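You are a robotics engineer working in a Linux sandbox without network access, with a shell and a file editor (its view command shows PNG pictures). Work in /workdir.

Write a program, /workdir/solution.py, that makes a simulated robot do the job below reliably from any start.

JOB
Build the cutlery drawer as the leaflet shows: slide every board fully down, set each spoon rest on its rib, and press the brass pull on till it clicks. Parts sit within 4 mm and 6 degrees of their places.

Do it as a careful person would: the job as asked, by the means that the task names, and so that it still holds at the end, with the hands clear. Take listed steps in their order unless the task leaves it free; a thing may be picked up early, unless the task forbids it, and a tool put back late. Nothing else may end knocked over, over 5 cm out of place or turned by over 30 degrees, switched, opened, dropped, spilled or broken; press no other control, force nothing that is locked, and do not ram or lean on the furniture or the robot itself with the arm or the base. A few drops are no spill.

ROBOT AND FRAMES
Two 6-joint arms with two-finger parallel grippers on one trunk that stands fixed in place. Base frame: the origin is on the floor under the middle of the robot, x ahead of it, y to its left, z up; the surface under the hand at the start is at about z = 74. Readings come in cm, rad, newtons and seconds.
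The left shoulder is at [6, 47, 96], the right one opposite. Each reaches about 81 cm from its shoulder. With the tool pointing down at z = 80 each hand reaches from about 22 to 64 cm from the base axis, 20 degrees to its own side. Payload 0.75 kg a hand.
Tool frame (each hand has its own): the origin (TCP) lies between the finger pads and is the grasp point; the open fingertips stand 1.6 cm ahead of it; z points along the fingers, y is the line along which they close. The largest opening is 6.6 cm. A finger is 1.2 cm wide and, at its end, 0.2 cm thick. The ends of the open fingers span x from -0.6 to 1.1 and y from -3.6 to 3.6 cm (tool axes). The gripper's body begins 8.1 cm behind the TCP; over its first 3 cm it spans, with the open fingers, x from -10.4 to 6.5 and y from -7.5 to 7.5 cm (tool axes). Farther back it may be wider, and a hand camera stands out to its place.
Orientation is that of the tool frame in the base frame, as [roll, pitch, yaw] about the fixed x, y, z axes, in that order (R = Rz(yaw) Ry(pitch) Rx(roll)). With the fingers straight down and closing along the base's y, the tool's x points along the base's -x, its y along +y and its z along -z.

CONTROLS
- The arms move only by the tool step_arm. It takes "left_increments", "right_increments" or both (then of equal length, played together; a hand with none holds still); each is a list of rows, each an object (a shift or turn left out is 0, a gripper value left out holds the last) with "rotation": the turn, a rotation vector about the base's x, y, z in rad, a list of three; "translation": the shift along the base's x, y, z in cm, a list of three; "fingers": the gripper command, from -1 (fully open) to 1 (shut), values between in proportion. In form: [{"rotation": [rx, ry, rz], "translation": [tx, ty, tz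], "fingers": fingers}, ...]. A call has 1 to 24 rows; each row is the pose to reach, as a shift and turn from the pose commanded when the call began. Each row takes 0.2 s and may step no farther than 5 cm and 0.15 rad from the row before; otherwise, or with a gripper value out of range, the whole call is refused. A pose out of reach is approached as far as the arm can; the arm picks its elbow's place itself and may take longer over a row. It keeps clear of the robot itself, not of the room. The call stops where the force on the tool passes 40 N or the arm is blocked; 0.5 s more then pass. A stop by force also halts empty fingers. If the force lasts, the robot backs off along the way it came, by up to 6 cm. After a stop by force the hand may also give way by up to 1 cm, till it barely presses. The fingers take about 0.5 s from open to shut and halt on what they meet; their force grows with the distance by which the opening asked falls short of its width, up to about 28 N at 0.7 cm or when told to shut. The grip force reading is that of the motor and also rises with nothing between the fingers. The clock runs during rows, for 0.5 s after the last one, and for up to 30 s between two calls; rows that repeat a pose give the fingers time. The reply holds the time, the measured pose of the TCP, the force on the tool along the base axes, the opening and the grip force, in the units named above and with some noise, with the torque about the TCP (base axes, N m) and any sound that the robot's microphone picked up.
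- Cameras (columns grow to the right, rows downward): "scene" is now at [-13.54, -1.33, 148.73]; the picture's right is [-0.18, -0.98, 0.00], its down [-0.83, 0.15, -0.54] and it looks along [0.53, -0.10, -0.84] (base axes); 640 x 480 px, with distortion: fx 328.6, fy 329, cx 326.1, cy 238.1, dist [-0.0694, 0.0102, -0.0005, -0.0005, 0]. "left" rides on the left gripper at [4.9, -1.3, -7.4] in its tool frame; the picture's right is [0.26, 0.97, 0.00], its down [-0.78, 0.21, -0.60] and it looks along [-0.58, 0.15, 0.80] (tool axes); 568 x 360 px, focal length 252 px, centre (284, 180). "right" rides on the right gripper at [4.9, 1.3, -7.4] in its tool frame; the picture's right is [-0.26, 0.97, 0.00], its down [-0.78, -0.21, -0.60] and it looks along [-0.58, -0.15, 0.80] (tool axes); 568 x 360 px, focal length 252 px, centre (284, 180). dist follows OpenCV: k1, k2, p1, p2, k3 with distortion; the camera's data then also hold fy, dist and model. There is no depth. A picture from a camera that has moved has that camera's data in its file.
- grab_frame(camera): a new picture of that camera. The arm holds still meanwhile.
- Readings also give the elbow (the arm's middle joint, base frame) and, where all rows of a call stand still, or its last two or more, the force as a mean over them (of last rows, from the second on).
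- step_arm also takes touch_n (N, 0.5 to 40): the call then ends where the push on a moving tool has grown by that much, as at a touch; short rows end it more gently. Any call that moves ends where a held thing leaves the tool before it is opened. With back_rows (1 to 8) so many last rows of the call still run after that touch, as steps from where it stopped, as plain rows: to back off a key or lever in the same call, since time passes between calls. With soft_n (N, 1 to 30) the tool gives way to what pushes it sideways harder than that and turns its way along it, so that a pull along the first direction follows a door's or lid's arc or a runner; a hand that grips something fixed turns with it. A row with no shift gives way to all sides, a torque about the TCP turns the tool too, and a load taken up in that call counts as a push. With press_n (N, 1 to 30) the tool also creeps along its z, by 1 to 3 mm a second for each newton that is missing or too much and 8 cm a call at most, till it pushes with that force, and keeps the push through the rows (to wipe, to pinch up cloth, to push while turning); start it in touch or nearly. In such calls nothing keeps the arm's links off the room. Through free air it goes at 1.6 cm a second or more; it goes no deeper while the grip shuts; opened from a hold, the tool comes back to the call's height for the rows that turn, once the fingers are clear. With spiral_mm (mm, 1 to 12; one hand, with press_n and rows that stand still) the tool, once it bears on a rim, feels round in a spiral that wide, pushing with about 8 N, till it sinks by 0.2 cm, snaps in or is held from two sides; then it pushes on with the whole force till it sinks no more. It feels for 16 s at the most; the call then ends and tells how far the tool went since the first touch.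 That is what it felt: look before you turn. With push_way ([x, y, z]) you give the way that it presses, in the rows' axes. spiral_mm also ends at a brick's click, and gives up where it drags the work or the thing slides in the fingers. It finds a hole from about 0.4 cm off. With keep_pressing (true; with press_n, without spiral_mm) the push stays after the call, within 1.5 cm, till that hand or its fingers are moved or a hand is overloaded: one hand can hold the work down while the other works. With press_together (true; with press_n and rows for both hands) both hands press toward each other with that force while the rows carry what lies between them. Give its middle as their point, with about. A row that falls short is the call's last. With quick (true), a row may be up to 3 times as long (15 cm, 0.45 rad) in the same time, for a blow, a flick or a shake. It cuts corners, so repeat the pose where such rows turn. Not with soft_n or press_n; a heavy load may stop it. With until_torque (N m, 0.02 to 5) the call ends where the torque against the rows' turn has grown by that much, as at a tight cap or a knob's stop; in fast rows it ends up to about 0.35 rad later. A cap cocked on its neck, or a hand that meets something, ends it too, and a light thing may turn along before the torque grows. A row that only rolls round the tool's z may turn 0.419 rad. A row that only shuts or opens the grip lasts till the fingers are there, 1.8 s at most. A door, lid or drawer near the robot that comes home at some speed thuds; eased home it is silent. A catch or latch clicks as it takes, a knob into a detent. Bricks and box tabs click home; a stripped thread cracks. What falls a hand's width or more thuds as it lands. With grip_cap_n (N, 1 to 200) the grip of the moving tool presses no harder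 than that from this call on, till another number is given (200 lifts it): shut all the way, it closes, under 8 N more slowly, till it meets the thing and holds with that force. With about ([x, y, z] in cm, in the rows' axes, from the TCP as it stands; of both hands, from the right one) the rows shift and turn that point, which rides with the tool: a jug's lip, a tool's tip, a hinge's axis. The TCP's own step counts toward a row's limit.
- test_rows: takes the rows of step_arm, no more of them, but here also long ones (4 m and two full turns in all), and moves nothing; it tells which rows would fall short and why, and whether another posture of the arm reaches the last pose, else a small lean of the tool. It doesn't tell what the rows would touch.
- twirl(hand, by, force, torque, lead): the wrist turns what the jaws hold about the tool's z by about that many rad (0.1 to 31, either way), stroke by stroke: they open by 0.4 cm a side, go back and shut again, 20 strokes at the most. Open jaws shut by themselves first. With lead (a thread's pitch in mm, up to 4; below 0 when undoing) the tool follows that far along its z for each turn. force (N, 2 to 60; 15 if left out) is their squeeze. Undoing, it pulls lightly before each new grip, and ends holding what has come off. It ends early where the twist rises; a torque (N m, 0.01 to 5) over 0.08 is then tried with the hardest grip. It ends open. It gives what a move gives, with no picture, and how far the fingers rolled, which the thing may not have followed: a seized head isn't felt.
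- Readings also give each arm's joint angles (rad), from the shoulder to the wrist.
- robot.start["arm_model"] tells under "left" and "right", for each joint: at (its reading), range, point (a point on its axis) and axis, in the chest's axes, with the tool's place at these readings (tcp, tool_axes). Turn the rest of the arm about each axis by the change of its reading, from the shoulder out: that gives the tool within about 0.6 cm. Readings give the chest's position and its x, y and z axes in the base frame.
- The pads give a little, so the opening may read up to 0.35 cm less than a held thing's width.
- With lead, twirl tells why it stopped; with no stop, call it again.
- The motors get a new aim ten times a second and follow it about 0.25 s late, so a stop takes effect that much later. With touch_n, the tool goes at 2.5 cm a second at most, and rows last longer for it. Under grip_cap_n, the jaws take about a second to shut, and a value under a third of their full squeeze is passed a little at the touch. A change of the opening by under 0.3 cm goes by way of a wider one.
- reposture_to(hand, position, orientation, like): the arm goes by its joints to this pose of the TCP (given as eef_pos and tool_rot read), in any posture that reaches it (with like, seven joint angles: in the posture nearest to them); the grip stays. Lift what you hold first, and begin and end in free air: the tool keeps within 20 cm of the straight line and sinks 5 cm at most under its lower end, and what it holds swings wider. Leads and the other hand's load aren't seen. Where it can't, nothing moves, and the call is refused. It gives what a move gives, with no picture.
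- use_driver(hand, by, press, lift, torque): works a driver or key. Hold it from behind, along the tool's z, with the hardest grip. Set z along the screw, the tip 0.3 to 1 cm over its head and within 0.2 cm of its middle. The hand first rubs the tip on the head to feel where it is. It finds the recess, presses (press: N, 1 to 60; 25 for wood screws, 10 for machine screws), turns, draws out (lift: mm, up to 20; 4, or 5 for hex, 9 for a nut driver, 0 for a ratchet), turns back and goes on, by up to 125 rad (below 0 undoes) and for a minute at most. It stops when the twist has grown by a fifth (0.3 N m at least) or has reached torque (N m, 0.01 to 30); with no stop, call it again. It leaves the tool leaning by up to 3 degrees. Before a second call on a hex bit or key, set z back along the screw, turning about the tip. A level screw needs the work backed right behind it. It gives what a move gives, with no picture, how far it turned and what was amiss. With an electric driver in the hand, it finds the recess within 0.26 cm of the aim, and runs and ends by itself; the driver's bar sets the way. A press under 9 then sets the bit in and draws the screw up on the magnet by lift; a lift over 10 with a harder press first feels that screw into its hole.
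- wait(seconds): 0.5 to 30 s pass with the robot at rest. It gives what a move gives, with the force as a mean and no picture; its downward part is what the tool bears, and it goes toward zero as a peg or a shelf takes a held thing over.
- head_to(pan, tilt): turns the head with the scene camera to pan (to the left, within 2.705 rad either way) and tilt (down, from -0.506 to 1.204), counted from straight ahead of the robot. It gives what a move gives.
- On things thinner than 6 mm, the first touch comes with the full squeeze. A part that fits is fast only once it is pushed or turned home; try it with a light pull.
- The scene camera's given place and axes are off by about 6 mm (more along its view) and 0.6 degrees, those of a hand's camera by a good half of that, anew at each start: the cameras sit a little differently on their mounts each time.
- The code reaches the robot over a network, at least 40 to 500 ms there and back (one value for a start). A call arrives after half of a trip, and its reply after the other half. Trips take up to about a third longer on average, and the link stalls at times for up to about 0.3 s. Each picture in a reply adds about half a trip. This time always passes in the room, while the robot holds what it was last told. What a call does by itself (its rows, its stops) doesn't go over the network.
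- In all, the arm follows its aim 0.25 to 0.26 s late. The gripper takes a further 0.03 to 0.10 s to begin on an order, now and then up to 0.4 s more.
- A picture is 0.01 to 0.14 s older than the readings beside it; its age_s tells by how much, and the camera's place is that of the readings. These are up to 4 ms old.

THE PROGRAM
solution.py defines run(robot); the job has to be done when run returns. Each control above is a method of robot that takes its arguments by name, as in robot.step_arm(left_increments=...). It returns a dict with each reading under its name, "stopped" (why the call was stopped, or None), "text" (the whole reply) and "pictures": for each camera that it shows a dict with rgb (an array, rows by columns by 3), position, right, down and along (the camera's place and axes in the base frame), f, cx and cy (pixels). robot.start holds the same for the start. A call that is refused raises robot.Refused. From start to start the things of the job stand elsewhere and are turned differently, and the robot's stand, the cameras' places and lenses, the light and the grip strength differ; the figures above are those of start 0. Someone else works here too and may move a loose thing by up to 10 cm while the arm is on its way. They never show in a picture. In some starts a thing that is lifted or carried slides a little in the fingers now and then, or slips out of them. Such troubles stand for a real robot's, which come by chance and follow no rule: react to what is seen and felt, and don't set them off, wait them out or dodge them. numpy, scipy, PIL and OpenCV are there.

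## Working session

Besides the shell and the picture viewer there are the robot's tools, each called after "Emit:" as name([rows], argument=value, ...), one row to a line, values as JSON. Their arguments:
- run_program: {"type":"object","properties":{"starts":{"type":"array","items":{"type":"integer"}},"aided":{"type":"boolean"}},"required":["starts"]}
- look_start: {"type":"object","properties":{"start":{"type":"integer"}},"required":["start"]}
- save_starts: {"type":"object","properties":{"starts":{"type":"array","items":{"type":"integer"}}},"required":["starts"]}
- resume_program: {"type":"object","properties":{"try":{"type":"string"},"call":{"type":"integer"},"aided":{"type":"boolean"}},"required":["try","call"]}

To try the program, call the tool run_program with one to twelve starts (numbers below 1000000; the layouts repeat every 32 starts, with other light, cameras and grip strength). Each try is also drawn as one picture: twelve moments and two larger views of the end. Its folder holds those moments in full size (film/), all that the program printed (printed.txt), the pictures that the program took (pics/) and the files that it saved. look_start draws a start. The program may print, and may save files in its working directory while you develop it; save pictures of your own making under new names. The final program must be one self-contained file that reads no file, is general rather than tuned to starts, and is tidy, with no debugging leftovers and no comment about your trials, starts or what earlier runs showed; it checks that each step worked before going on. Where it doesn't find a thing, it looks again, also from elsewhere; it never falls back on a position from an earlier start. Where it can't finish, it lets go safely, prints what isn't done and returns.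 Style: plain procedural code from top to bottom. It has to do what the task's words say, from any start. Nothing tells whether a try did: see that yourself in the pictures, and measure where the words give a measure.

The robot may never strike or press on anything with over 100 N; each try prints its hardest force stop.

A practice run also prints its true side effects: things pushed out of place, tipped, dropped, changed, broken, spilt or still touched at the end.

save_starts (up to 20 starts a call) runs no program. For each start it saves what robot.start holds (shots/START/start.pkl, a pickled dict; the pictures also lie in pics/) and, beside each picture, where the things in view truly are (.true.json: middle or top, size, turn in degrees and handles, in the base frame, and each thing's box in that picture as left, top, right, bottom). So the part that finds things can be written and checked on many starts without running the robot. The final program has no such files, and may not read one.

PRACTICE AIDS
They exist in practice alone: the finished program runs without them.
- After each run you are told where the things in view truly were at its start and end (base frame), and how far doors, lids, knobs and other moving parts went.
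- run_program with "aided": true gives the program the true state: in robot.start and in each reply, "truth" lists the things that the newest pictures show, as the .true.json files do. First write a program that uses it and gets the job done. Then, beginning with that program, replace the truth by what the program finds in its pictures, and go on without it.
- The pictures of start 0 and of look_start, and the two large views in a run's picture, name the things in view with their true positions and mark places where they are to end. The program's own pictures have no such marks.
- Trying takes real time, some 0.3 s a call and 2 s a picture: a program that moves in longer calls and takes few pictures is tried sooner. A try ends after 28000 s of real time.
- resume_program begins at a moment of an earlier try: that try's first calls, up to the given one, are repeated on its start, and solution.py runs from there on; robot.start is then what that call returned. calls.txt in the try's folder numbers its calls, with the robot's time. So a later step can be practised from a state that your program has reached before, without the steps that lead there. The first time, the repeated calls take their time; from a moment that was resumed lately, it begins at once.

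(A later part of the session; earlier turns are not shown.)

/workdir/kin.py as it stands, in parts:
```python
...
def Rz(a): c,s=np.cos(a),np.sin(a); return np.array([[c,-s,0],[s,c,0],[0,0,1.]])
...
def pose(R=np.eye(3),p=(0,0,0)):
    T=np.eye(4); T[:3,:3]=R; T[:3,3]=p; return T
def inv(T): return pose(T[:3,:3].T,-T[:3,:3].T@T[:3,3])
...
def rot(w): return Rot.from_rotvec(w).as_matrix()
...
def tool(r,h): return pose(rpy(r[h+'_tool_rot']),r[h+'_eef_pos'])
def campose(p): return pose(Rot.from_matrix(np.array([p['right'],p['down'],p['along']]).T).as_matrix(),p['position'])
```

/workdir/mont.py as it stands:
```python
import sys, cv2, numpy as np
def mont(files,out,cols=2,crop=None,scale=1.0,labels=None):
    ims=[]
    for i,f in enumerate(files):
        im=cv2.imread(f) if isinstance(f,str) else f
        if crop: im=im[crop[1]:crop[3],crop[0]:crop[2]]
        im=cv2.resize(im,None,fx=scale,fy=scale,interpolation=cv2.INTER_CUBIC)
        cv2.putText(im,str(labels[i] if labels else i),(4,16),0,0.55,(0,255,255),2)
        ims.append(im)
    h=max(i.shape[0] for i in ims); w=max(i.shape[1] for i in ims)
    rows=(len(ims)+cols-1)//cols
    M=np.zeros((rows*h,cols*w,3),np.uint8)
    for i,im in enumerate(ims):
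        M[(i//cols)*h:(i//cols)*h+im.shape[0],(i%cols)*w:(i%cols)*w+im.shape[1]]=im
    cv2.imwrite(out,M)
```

View /workdir/v/b.png

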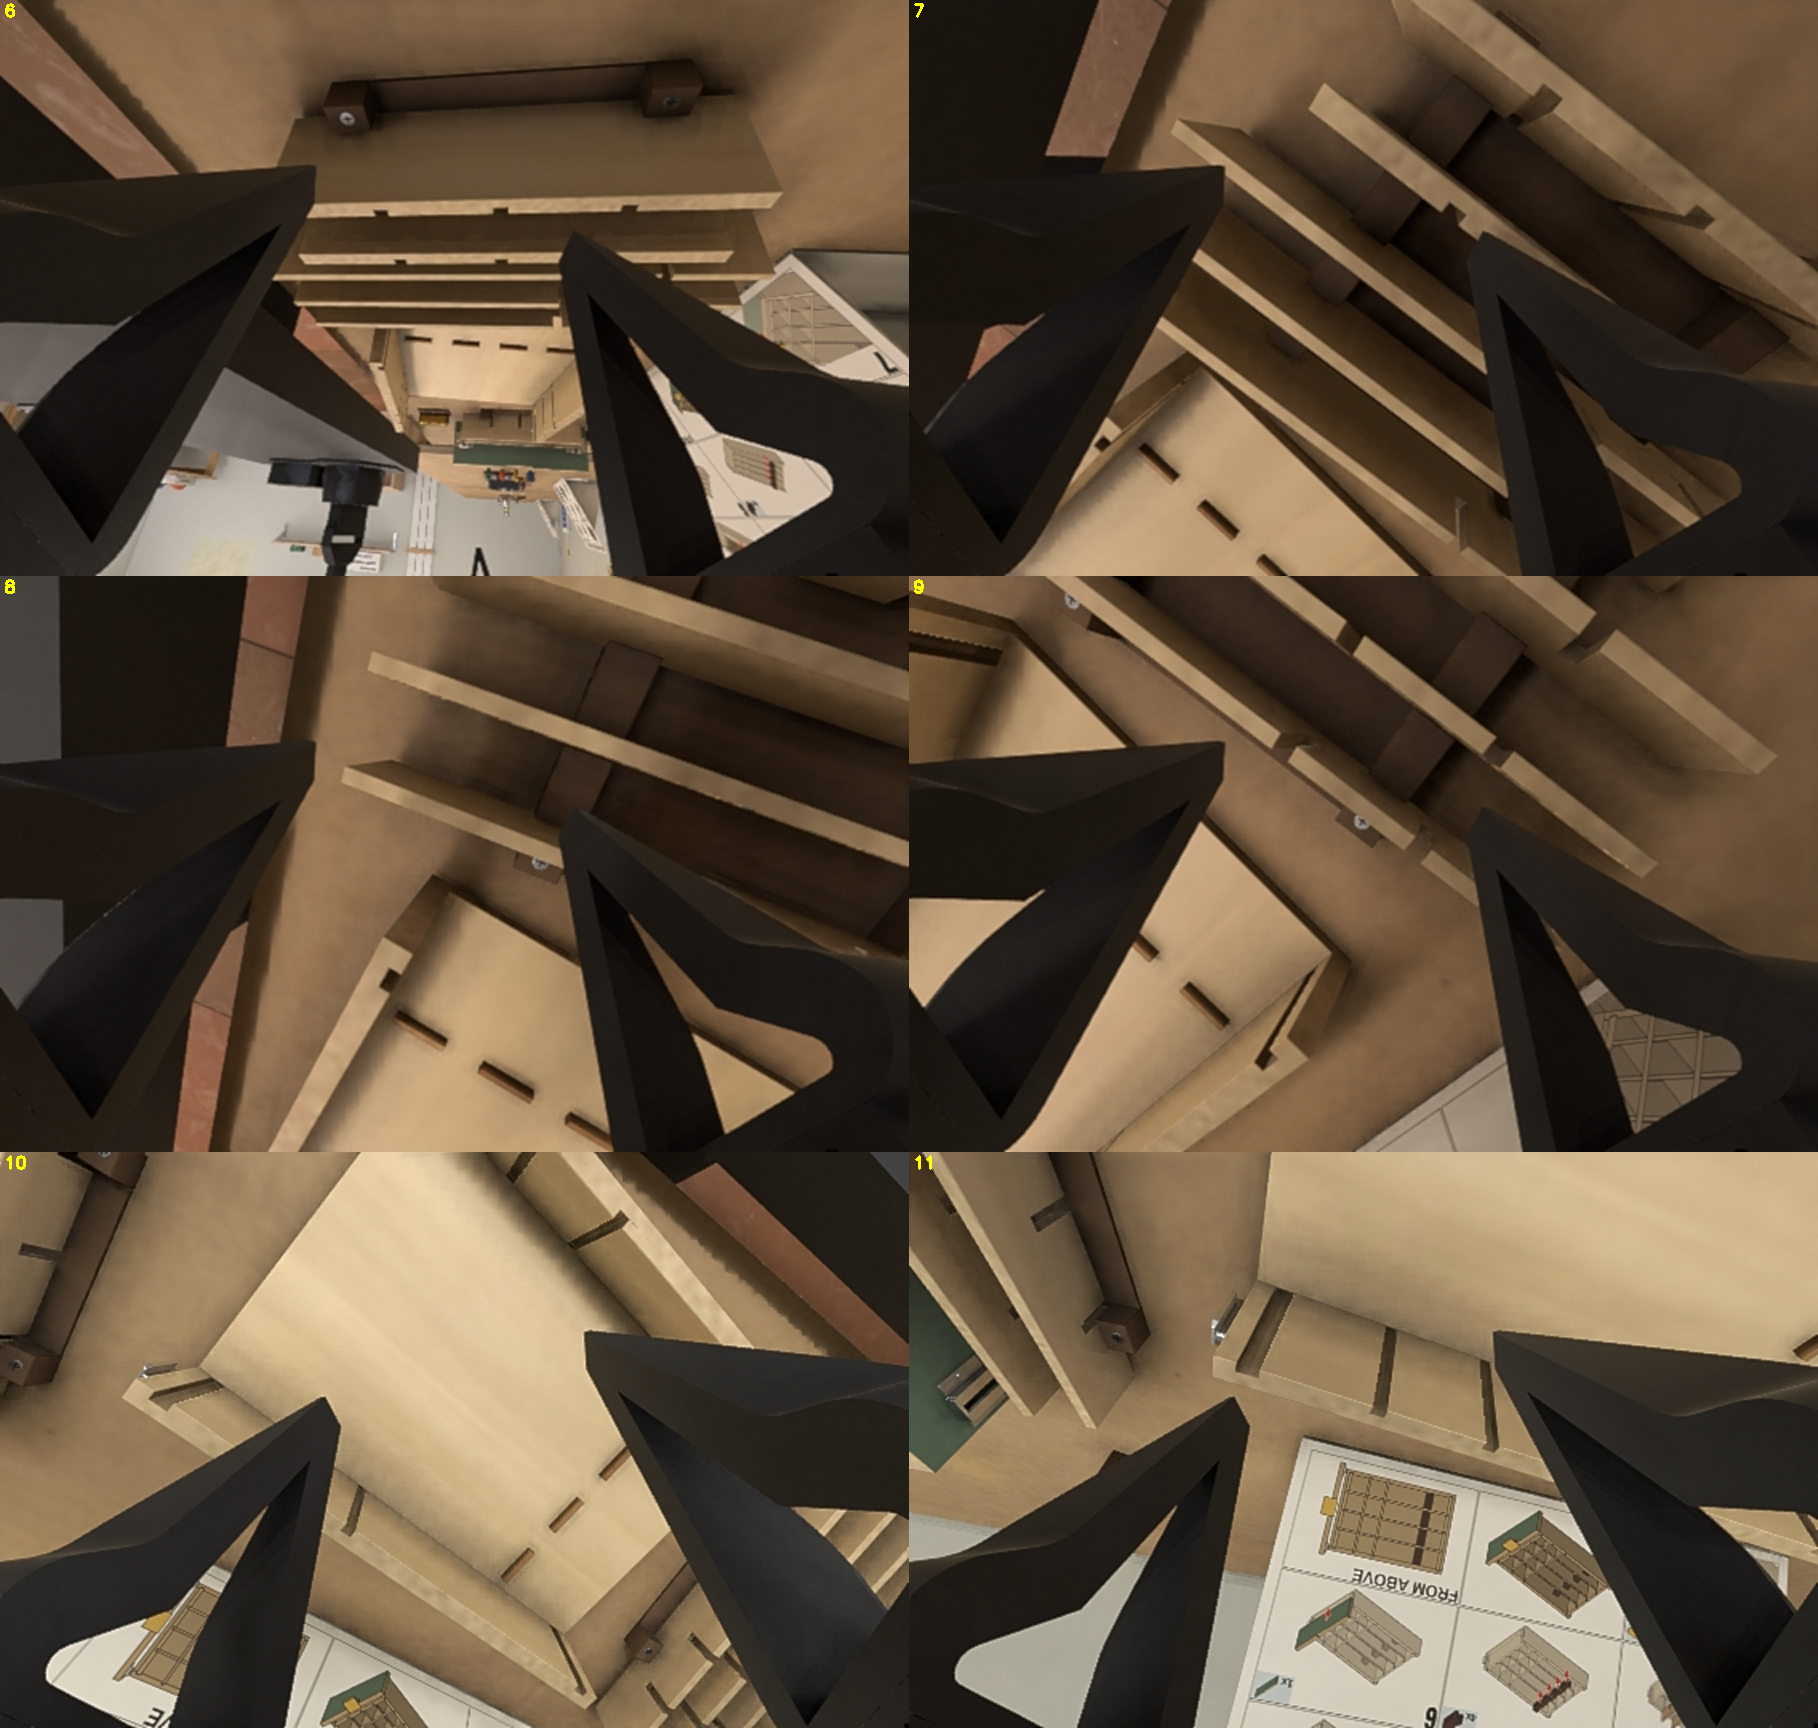

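View /workdir/v/c.png

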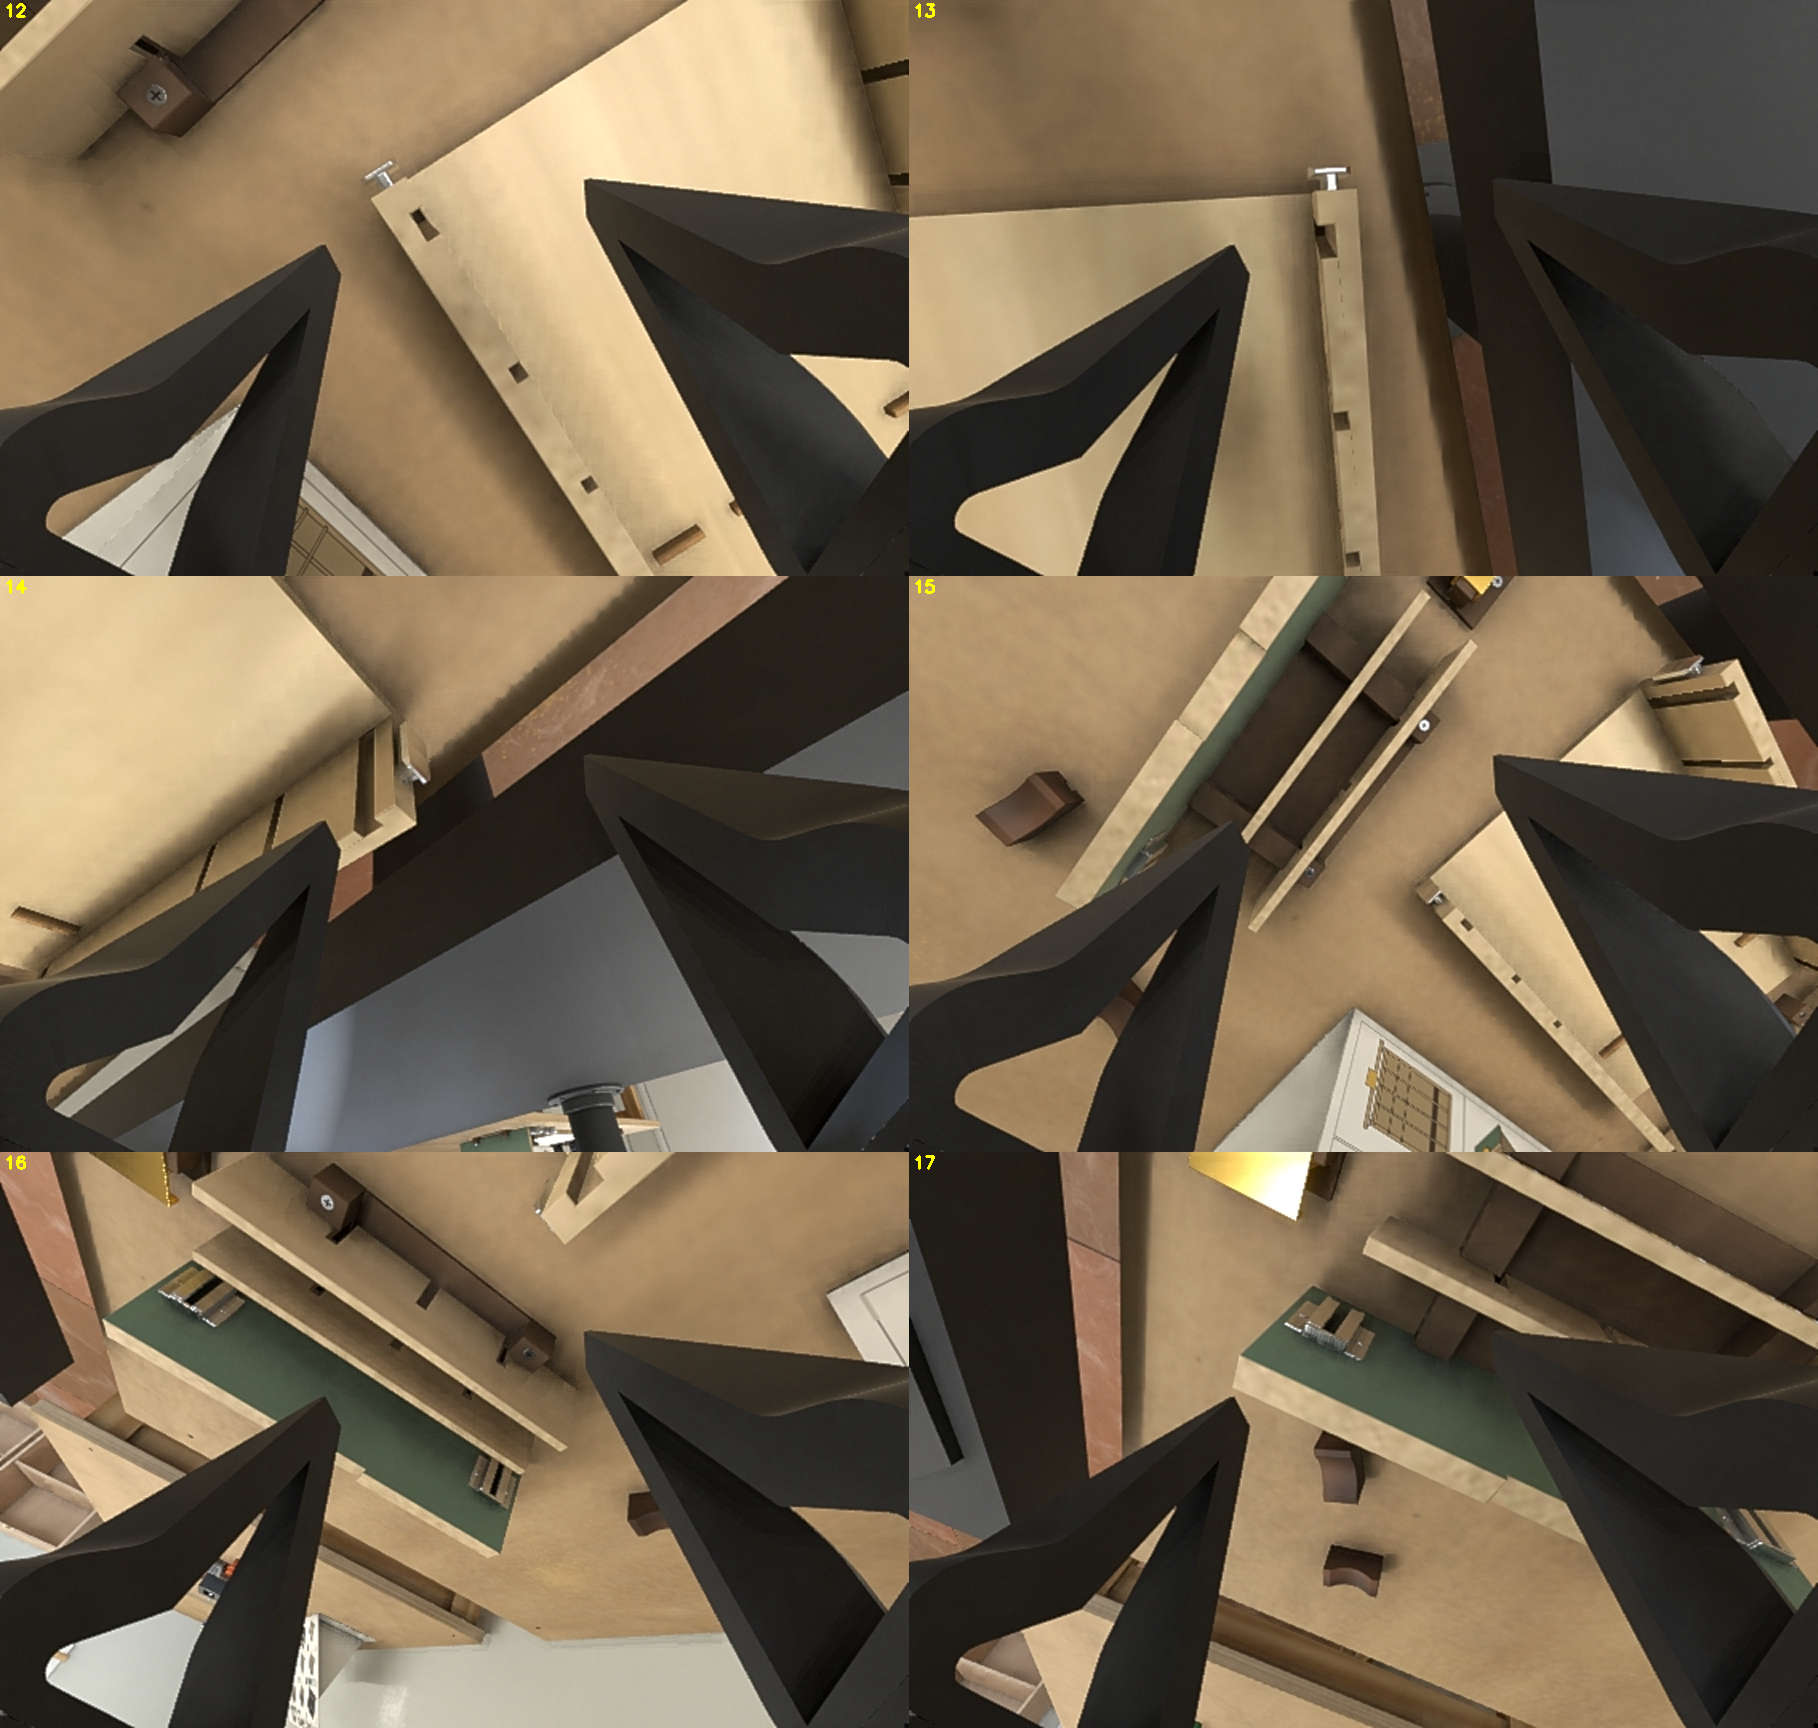

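View /workdir/v/d.png

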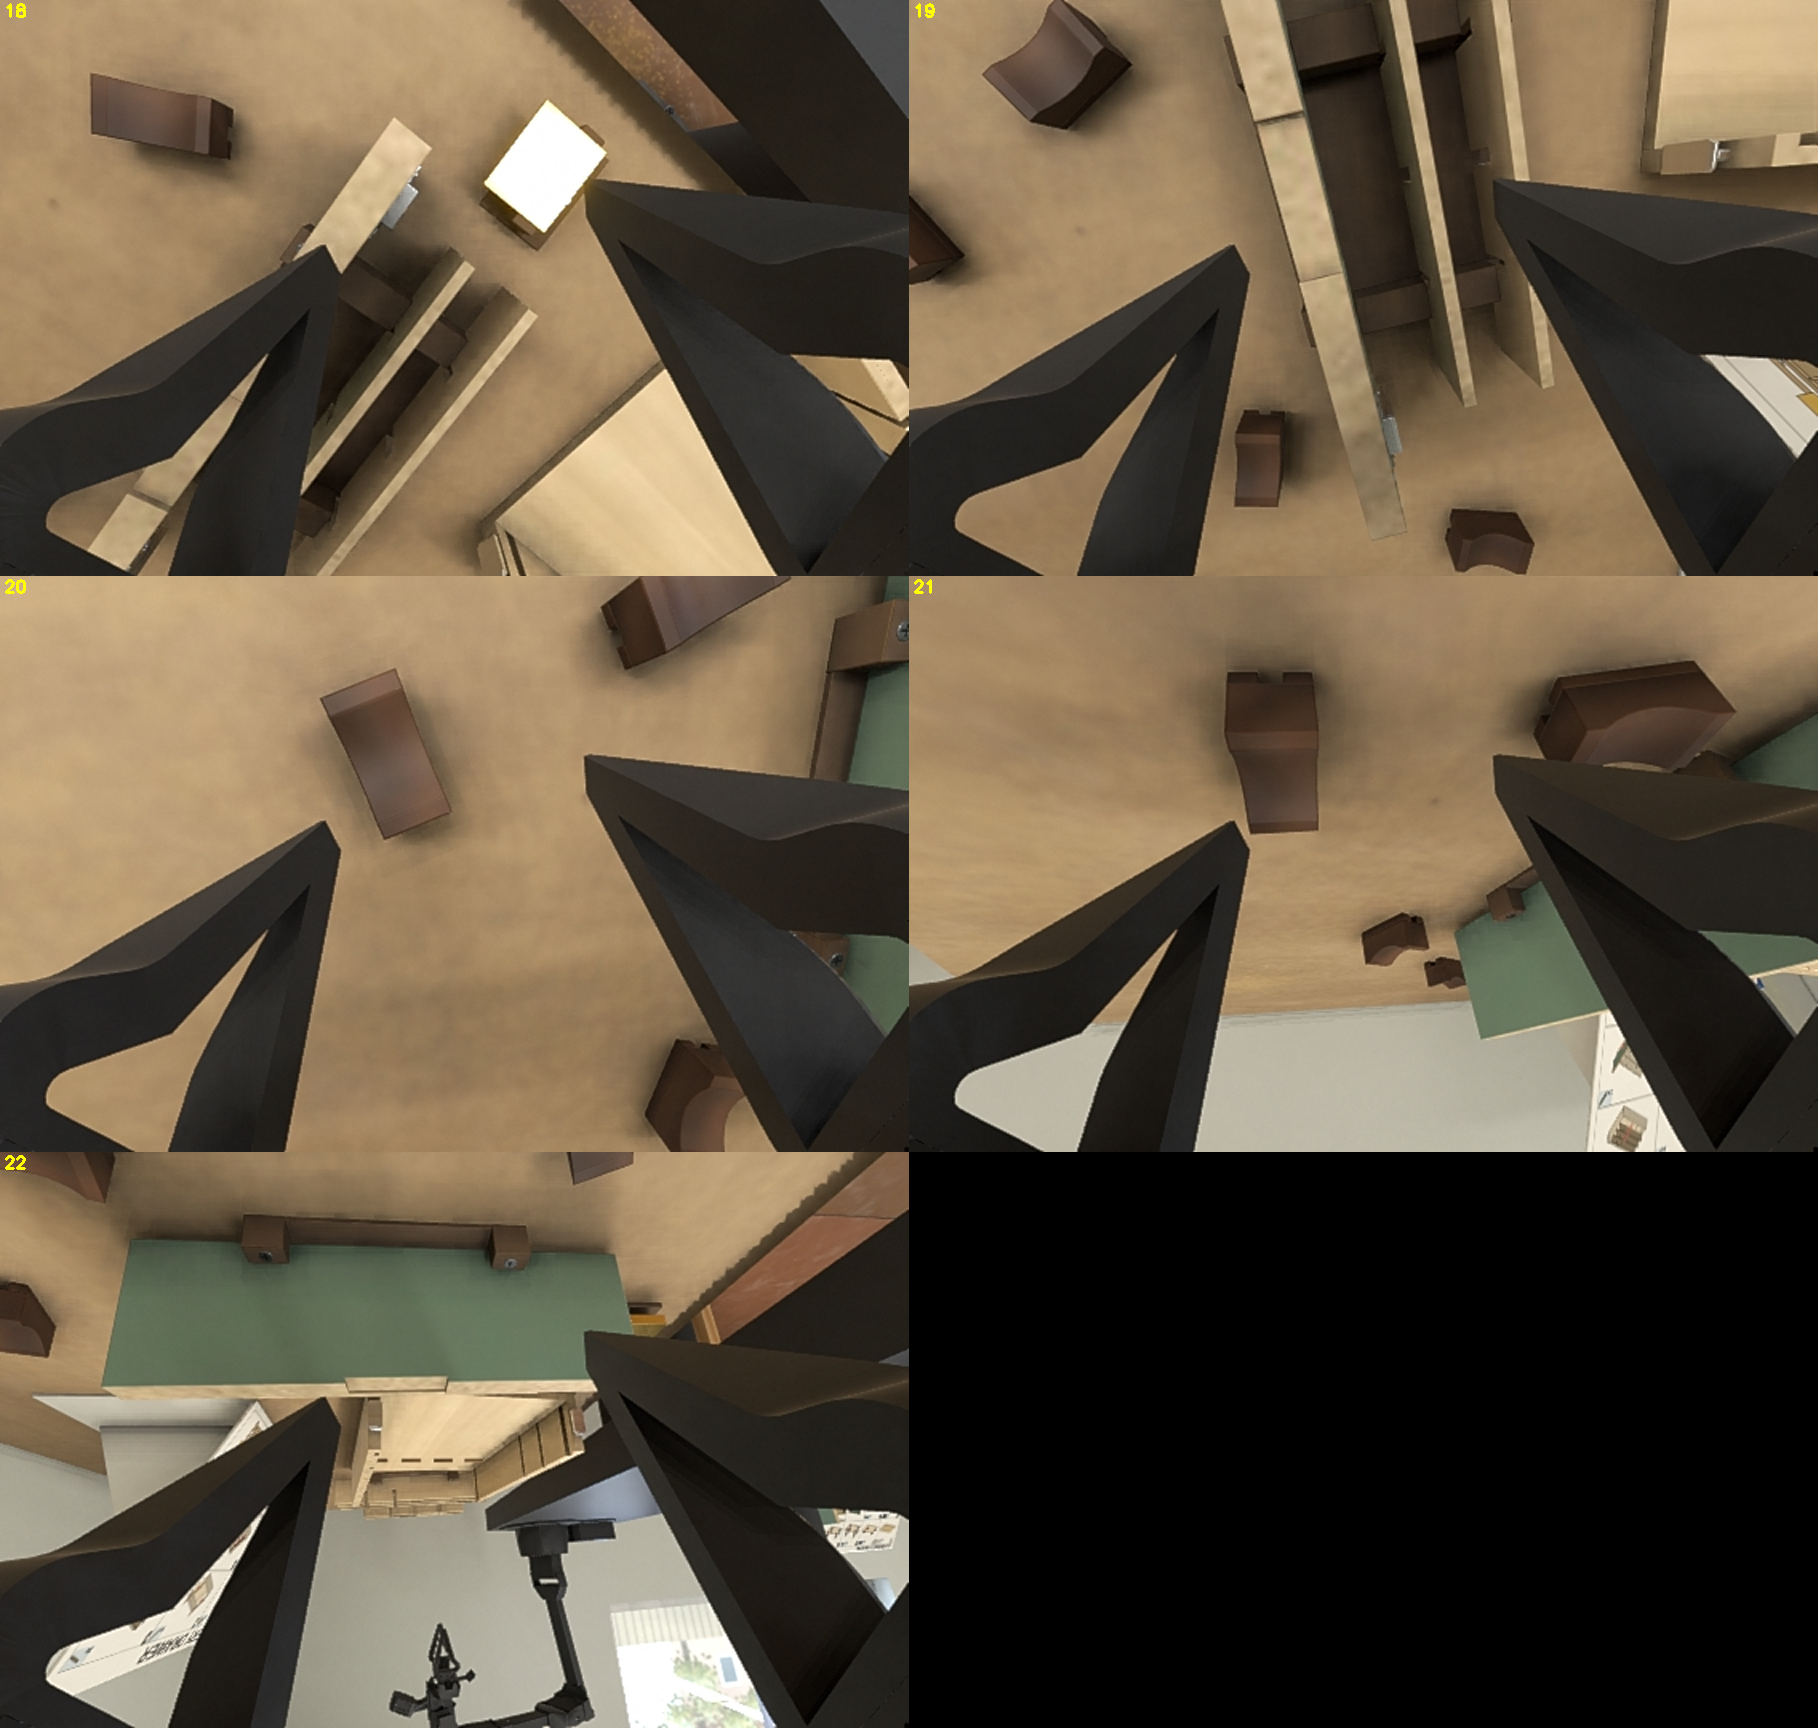

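```bash
cd /workdir
cat > vis.py <<'E'
from kin import *
# ---------------------------------------------------------------- shapes
WOOD,FLOOR,RIB,STEEL,GREEN,WALNUT,BRASS,BLACK,TABLE=range(9)
def box_planes(lo,hi):
    return np.hstack([np.vstack([np.eye(3),-np.eye(3)]),np.r_[hi,-np.asarray(lo)][:,None]])
def solid(adds,cuts=()):
    """Shape made of boxes (x0,x1,y0,y1,z0,z1,material) with boxes cut out."""
    every=list(adds)+list(cuts)
    grid=[np.unique(np.round([b[2*a+k] for b in every for k in (0,1)],4)) for a in range(3)]
    mid=[(g[1:]+g[:-1])/2 for g in grid]
    cell=np.full([len(m) for m in mid],-1)
    for b in every:
        cell[np.ix_(*[(mid[a]>min(b[2*a:2*a+2]))&(mid[a]<max(b[2*a:2*a+2])) for a in range(3)])]=b[6] if len(b)>6 else -1
    planes,mats,todo=[],[],cell.copy()
    while (todo>=0).any():
        lo=np.argwhere(todo>=0)[0]; hi=lo+1; m=todo[tuple(lo)]
        for a in (2,1,0):
            while hi[a]<cell.shape[a]:
                part=[slice(l,h) for l,h in zip(lo,hi)]; part[a]=hi[a]
                if not (todo[tuple(part)]==m).all(): break
                hi[a]+=1
        todo[tuple(slice(l,h) for l,h in zip(lo,hi))]=-1
        planes.append(box_planes([grid[a][lo[a]] for a in range(3)],[grid[a][hi[a]] for a in range(3)])); mats.append(m)
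    full=np.pad(cell>=0,1); edges=[]
    for a in range(3):
        b,c=(a+1)%3,(a+2)%3; f=full.transpose(a,b,c).astype(int)
        code=f[:,:-1,:-1]+2*f[:,1:,:-1]+4*f[:,:-1,1:]+8*f[:,1:,1:]
        code[~np.isin(code,(1,2,4,8,7,11,13,14))]=0
        for j,k in np.argwhere(code.any(0)):
            turns=np.flatnonzero(np.diff(code[:,j,k]))
            for i0,i1 in zip(turns,turns[1:]):
                if code[i0+1,j,k]:
                    e=np.zeros((2,3)); e[:,a]=grid[a][[i0,i1]]; e[:,b]=grid[b][j]; e[:,c]=grid[c][k]; edges.append(e)
    cutb=np.array([np.sort(np.reshape(b[:6],(3,2)),1).T for b in cuts]).reshape(-1,2,3)
    return finish(planes,mats,edges,cutb)
def finish(planes,mats,edges,cuts=np.zeros((0,2,3))):
    edges=np.array(edges,float); pts=edges.reshape(-1,3)
    return dict(planes=np.array(planes,np.float32),mats=np.array(mats),edges=edges,cuts=cuts,lo=pts.min(0),hi=pts.max(0))
def hit_pieces(planes,origin,rays):
    """Entry distance and entered plane for rays from one origin, per convex piece."""
    num=planes[:,:,3]-planes[:,:,:3]@origin.astype(np.float32)
    near=np.full((len(rays),len(planes)),-1e9,np.float32); far=-near; side=np.zeros(near.shape,np.int8)
    for k in range(planes.shape[1]):
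        den=rays@planes[:,k,:3].T; den[np.abs(den)<1e-9]=1e-9
        t=num[:,k]/den; entering=den<0
        new=entering&(t>near); near=np.where(new,t,near); side[new]=k
        far=np.where(entering,far,np.minimum(far,t))
    return np.where((near<far)&(near>0),near,np.inf),side
def cast(bodies,origin,rays):
    """Nearest surface along each ray: distance, material, upward part of its normal, whether it lies in a groove, body."""
    with np.errstate(divide='ignore'):
        dist=np.where(rays[:,2]<0,(74-origin[2])/rays[:,2],1e4)
    mat=np.full(len(rays),TABLE); up=np.ones(len(rays)); deep=np.zeros(len(rays),bool); who=np.full(len(rays),-1)
    dist=dist+3
    for n,body in enumerate(bodies):
        S,T=body['shape'],body['T']; o=(origin-T[:3,3])@T[:3,:3]; d=(rays@T[:3,:3]).astype(np.float32)
        with np.errstate(divide='ignore',invalid='ignore'):
            ta,tb=(S['lo']-o)/d,(S['hi']-o)/d
        near,far=np.minimum(ta,tb).max(1),np.maximum(ta,tb).min(1)
        i=np.flatnonzero((near<far)&(far>0)&(near<dist))
        if not len(i): continue
        t,side=hit_pieces(S['planes'],o,d[i]); piece=t.argmin(1); row=np.arange(len(i)); t=t[row,piece]
        ok=t<dist[i]; normal=S['planes'][piece,side[row,piece],:3][ok]; i=i[ok]
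        dist[i]=t[ok]; mat[i]=S['mats'][piece[ok]]; up[i]=normal@T[2,:3]; who[i]=n
        p=(o+d[i]*t[ok,None]+0.02*normal)[:,None]
        deep[i]=((p>S['cuts'][:,0])&(p<S['cuts'][:,1])).all(2).any(1)
    return dist,mat,up,deep,who
# ---------------------------------------------------------------- pictures
def make_view(pic,T=None):
    rgb=pic['rgb']; K=np.array([[pic['f'],0,pic['cx']],[0,pic.get('fy',pic['f']),pic['cy']],[0,0,1.]])
    K[:2,2]-=0.5
    if 'dist' in pic:
        mx,my=cv2.initUndistortRectifyMap(K,np.array(pic['dist'],float),None,K,rgb.shape[1::-1],cv2.CV_32FC1)
        rgb=cv2.remap(rgb,mx,my,cv2.INTER_CUBIC)
    img=cv2.GaussianBlur(rgb.astype(np.float32),(0,0),0.6)
    return dict(rgb=rgb,img=img,K=K,T=campose(pic) if T is None else T.copy(),moves=[],blind=np.zeros(rgb.shape[:2],bool))
def project(view,P):
    c=(P-view['T'][:3,3])@view['T'][:3,:3]; K=view['K']
    return c[...,:2]/c[...,2:]*K[[0,1],[0,1]]+K[:2,2],c
def pixel_rays(view,uv):
    K=view['K']; uv=np.asarray(uv,float)
    d=np.concatenate([(uv-K[:2,2])/K[[0,1],[0,1]],np.ones(uv.shape[:-1]+(1,))],-1)@view['T'][:3,:3].T
    return d/np.linalg.norm(d,axis=-1,keepdims=True)
ALBEDO=np.array([1.0,0.97,0.55,0.6,0.5,0.3,0.8,0.12,0.68])
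def edge_samples(view,bodies,wanted,gap=5.0):
    """Visible points on the edges of the wanted bodies, with the contrast expected across them."""
    E=np.concatenate([bodies[n]['shape']['edges']@bodies[n]['T'][:3,:3].T+bodies[n]['T'][:3,3] for n in wanted])
    owner=np.concatenate([[n]*len(bodies[n]['shape']['edges']) for n in wanted])
    index=np.concatenate([np.arange(len(bodies[n]['shape']['edges'])) for n in wanted])
    H,W=view['blind'].shape; K=view['K']; C=view['T']
    c=(E-C[:3,3])@C[:3,:3]; t0,t1=np.zeros(len(E)),np.ones(len(E))
    for plane in ([K[0,0],0,K[0,2]-3],[-K[0,0],0,W-4-K[0,2]],[0,K[1,1],K[1,2]-3],[0,-K[1,1],H-4-K[1,2]]):
        a,b=c[:,0]@plane,c[:,1]@plane; t=a/np.where(np.abs(a-b)<1e-9,1e-9,a-b)
        t0=np.where(a<0,np.maximum(t0,np.where(b<0,2,t)),t0); t1=np.where((b<0)&(a>=0),np.minimum(t1,t),t1)
    k=np.flatnonzero(t1>t0); along=E[k,1]-E[k,0]
    ends=E[k,:1]+np.stack([t0[k],t1[k]],1)[:,:,None]*along[:,None]
    uv,c=project(view,ends); span=uv[:,1]-uv[:,0]; length=np.linalg.norm(span,axis=1)
    count=np.where(length>3,np.maximum(1,(length-2)//gap),0).astype(int)
    e=np.repeat(np.arange(len(k)),count); s=(np.arange(len(e))-np.repeat(np.cumsum(count)-count,count)+0.5)/count[e]
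    w=s/c[e,1,2]/(s/c[e,1,2]+(1-s)/c[e,0,2])
    P=ends[e,0]+w[:,None]*(ends[e,1]-ends[e,0]); uv=uv[e,0]+s[:,None]*span[e]
    tangent=span[e]/length[e,None]; normal=tangent[:,::-1]*[-1,1]
    ok=~view['blind'][np.round(uv[:,1]).astype(int),np.round(uv[:,0]).astype(int)]
    far=np.linalg.norm(P-C[:3,3],axis=1)
    i=np.flatnonzero(ok); i=i[cast(bodies,C[:3,3],pixel_rays(view,uv[i]))[0]>far[i]-0.03]
    sides=cast(bodies,C[:3,3],pixel_rays(view,np.concatenate([uv[i]-1.5*normal[i],uv[i]+1.5*normal[i]])))
    dist,mat,up,deep,who=[x.reshape(2,-1) for x in sides]
    light=ALBEDO[mat]*np.where(deep,0.4,0.7+0.3*np.clip(up,0,1))
    light=np.where((mat==GREEN)&(up>0.7),1.0,light)
    sign=np.log(light[1]/light[0]); sign[(mat==STEEL).any(0)|(mat==BRASS).any(0)]=0
    out=dict(P=P[i],uv=uv[i],normal=normal[i],tangent=tangent[i],body=owner[k][e][i],edge=index[k][e][i],sign=sign,
             half=np.minimum(gap,length[e][i]/count[e][i]-1)/2,mat=mat.T,up=up.T,deep=deep.T)
    keep=(dist>far[i]-0.6).all(0)|(who==out['body']).all(0)
    keep&=~((mat==BLACK)&(who!=out['body'])).any(0)
    return {a:b[keep] for a,b in out.items()}
def edge_profiles(view,S,reach):
    """Edge strength at each pixel step along each sample's normal, and where between pixels its peaks lie."""
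    steps=np.arange(-reach-2,reach+3,dtype=np.float32); total=0
    line=S['uv'][:,None]+steps[:,None]*S['normal'][:,None]
    for k in (-0.75,-0.25,0.25,0.75):
        p=(line+(k*S['half'][:,None]*S['tangent'])[:,None]).astype(np.float32)
        total=total+cv2.remap(view['img'],p[...,0],p[...,1],cv2.INTER_LINEAR,borderMode=cv2.BORDER_REPLICATE)/4
    slope=(total[:,2:]-total[:,:-2])/2; size=np.sqrt((slope**2).mean(2)); grey=total.mean(2)
    mid=size[:,1:-1]; bend=2*mid-size[:,2:]-size[:,:-2]
    peak=(mid>=size[:,2:])&(mid>size[:,:-2])
    shift=np.where(peak,(size[:,2:]-size[:,:-2])/(2*np.maximum(bend,1e-6)),0)
    contrast=3*mid/((grey[:,4:]+grey[:,:-4])/2+15)
    strength=contrast**2/(contrast**2+0.1**2)
    agree=np.sign(slope[:,1:-1].mean(2))*S['sign'][:,None]
    strength*=np.where(np.abs(S['sign'])[:,None]<0.15,0.6,np.where(agree>0,1,np.where(agree>-0.3,0.4,0.05)))
    H,W=view['blind'].shape; u,v=np.round(line[:,2:-2]).astype(int).transpose(2,0,1)
    unseen=(u<1)|(u>W-2)|(v<1)|(v>H-2)|view['blind'][np.clip(v,0,H-1),np.clip(u,0,W-1)]
    S['contrast']=contrast*np.sign(slope[:,1:-1].mean(2))
    return np.where(peak&~unseen,strength,0),shift,unseen
def draw(view,bodies,wanted,scale=2,gap=3):
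    S=edge_samples(view,bodies,wanted,gap); im=cv2.resize(view['rgb'][:,:,::-1],None,fx=scale,fy=scale,interpolation=cv2.INTER_CUBIC)
    st,sh,_=edge_profiles(view,S,1); ok=(st*(np.abs(np.arange(-1,2)+sh)<1)).max(1)>0.25
    for (u,v),o in zip(S['uv'],ok):
        cv2.circle(im,(int(round(((u+.5)*scale-.5)*16)),int(round(((v+.5)*scale-.5)*16))),12,(0,255,0) if o else (0,0,255),-1,cv2.LINE_AA,4)
    return im
# ---------------------------------------------------------------- fitting
def freedom(frame,shift,turn):
    """A rigid motion that the fit may apply, with its spread along and about the axes of frame."""
    return dict(F=frame.copy(),sigma=np.r_[np.broadcast_to(shift,3),np.radians(np.broadcast_to(turn,3))]+1e-6,x=np.zeros(6))
def jacobian(view,S,bodies,free):
    c=(S['P']-view['T'][:3,3])@view['T'][:3,:3]; n=S['normal']*view['K'][[0,1],[0,1]]
    g=np.c_[n/c[:,2:],-(n*c[:,:2]).sum(1)/c[:,2]**2]@view['T'][:3,:3].T
    J=[]
    for f in free:
        acts=np.array([any(f is m for m in b['moves']) for b in bodies],float)[S['body']]-any(f is m for m in view['moves'])
        R=f['F'][:3,:3]; J.append(acts[:,None]*np.c_[g@R,np.cross(S['P']-f['F'][:3,3],g)@R]*f['sigma'])
    return np.hstack(J)
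def apply(step,free,things):
    for f,x in zip(free,step.reshape(-1,6)):
        d=x*f['sigma']; M=f['F']@pose(rot(d[3:]),d[:3])@inv(f['F']); f['x']=f['x']+x
        for t in things:
            if any(f is m for m in t['moves']): t['T']=M@t['T']
def pull_tables(strength,shift,unseen,width):
    """For each half-pixel place on each normal: the score there, and the peak that draws it."""
    N,M=strength.shape; n=min(M,max(3,M//4))
    top=np.argpartition(-strength,n-1,1)[:,:n]; s=np.take_along_axis(strength,top,1).astype(np.float32)
    at=(top+np.take_along_axis(shift,top,1)).astype(np.float32); x=np.arange(2*M-1,dtype=np.float32)/2
    score=np.zeros((N,len(x)),np.float32); aim=np.zeros_like(score)
    for k in range(n):
        v=s[:,k,None]/(1+((x-at[:,k,None])/width)**2)**2; better=v>score
        score=np.where(better,v,score); aim=np.where(better,at[:,k,None],aim)
    return score,aim-M//2,np.repeat(unseen,2,1)[:,:len(x)]
RNG=np.random.default_rng(0)
def fit_step(views,bodies,wanted,free,reach,widths,starts,gap):
    J,prof,S_all=[],[],[]
    for view,want in zip(views,wanted):
        S=edge_samples(view,bodies,want,gap)
        if len(S['P']): J.append(jacobian(view,S,bodies,free)); prof.append(edge_profiles(view,S,reach)); S['view']=view; S_all.append(S)
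    D=6*len(free)
    if not J: return dict(score=0,share=0,count=0,cov=np.eye(D))
    J=np.vstack(J).astype(np.float32); prof=[np.vstack(p) for p in zip(*prof)]
    now=np.concatenate([f['x'] for f in free]); row=np.arange(len(J)); JJ=(J[:,:,None]*J[:,None]).reshape(len(J),-1)
    X=np.vstack([np.zeros(D),RNG.normal(size=(starts-1,D))*RNG.uniform(0.3,1.3,(starts-1,1))-now])
    for width in widths:
        score,aim,unseen=pull_tables(*prof,width); trust=1/(1+width**2)
        for _ in range(3):
            d=(X@J.T).astype(np.float32); at=np.clip(np.round(2*(d+reach)).astype(int),0,4*reach)
            inside=np.abs(d)<=reach; w=score[row,at]*inside; r=aim[row,at]-d
            A=trust*(w@JJ).reshape(-1,D,D)+np.eye(D)
            X=X+np.linalg.solve(A,(trust*(w*r)@J-now-X)[...,None])[...,0]
        merit=(w+0.2*(unseen[row,at]|~inside)).sum(1)-1.0*((X+now)**2).sum(1)
        order=np.argsort(-merit)[:max(1,len(X)*2//3)]; X,w,A,merit,r=X[order],w[order],A[order],merit[order],r[order]
    apply(X[0],free,list(views)+list(bodies))
    return dict(score=merit[0],share=w[0].mean(),count=w[0].sum(),cov=np.linalg.inv(A[0]),S=S_all,w=w[0],r=r[0],J=J)
def fit(views,bodies,wanted,free,reach=12,starts=100):
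    if reach>14: fit_step(views,bodies,wanted,free,reach,(12,8,5,3,2),starts,9.0)
    if reach>4: fit_step(views,bodies,wanted,free,min(reach,14),(5,3,2,1.3),starts if reach<=14 else 1,7.0)
    fit_step(views,bodies,wanted,free,4,(2,1.3),1,5.0)
    return fit_step(views,bodies,wanted,free,3,(1.3,1.0),1,4.0)
E
cat > geo.py <<'E'
from vis import *
def mirror(boxes,axis):
    out=list(boxes)
    for b in boxes:
        b=list(b); b[2*axis],b[2*axis+1]=-b[2*axis+1],-b[2*axis]; out.append(tuple(b))
    return out
SHELL=solid([(-17.4,16.6,-10.6,10.6,0,0.9,FLOOR)]+mirror([(-17.4,16.6,10.6,11.9,0,7,WOOD),(16.6,17.2,11.1,11.4,2.5,5.5,STEEL),(17.2,17.4,10.6,11.9,2.5,5.5,STEEL),
   (-9.7,-9.2,1.2,4.2,0.9,1.3,RIB),(-9.7,-9.2,6.6,9.6,0.9,1.3,RIB)],1),
   mirror([(-16.4,-15.4,10.6,11.1,0.9,7),(14.6,15.6,10.6,11.1,0.9,7),(3.9,4.6,10.6,11.1,0.9,7),(9.1,9.8,10.6,11.1,0.9,7)],1))
END=solid([(-11,11,-0.45,0.45,0,6.1,WOOD)],[(x-0.35,x+0.35,-0.45,-0.05,0,6.1) for x in (-5.4,0,5.4)])
LONG=solid([(-15.45,15.45,-0.3,0.3,0,4.8,WOOD)],[(x-0.35,x+0.35,-0.3,0.3,2.4,4.8) for x in (4.65,9.85)])
CROSS=solid([(-11,11,-0.3,0.3,0,4.8,WOOD)],[(x-0.35,x+0.35,-0.3,0.3,0,2.4) for x in (-5.4,0,5.4)])
def body(shape,T): return dict(shape=shape,T=T,moves=[])
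def dark_mask(rgb):
    im=cv2.GaussianBlur(rgb.astype(np.float32),(0,0),1.0)
    m=((im.max(2)<75)&(im[...,0]-im[...,2]<16)).astype(np.uint8)
    m=cv2.morphologyEx(m,cv2.MORPH_OPEN,np.ones((9,9),np.uint8))
    return cv2.dilate(m,np.ones((9,9),np.uint8))>0
E
cat > t1.py <<'E'
from geo import *
from mont import mont
ims=[]
for k in (0,1,10,11,12,15):
    d=pickle.load(open(f'runs/006_start23/f{k:03d}.pkl','rb')); h=d['cam']; v=make_view(d['pictures'][h]); v['blind']=dark_mask(v['rgb'])
    B=[body(SHELL,pose(Rz(np.radians(-99)),[36.4,-2.6,74]))]
    T0=v['T'].copy(); f=freedom(tool(d,h),0.7,3); v['moves']=[f]
    t=time.time(); r=fit([v],B,[[0]],[f],30,200); 
    print(k,h,time.time()-t,r['share'],r['count'],f['x'][:3]*0.7,f['x'][3:]*3)
    ims.append(draw(v,B,[0]))
mont(ims,'v/a.png',2,None,0.75)
E
python3 t1.py
```

```text
0 left 0.05510282516479492 0.46769604 195.96465 [ 0.349 -0.447 -0.207] [ 1.181 -1.982  0.733]
1 left 0.04103350639343262 0.65591985 191.5286 [-0.005 -0.624 -0.875] [ 0.591 -2.343  0.777]
10 right 0.054868221282958984 0.49851432 266.70517 [ 0.397 -0.422 -0.48 ] [-0.888  1.833  2.996]
11 right 0.03336906433105469 0.49650276 167.32143 [-0.301 -0.76   0.454] [0.111 2.95  3.764]
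12 right 0.03407549858093262 0.49233237 150.16138 [ 0.457 -0.312 -0.226] [-1.664  1.207  2.829]
15 right 0.03882431983947754 0.5415977 200.93275 [ 0.242 -0.303 -0.452] [-1.486  1.389  2.912]
```

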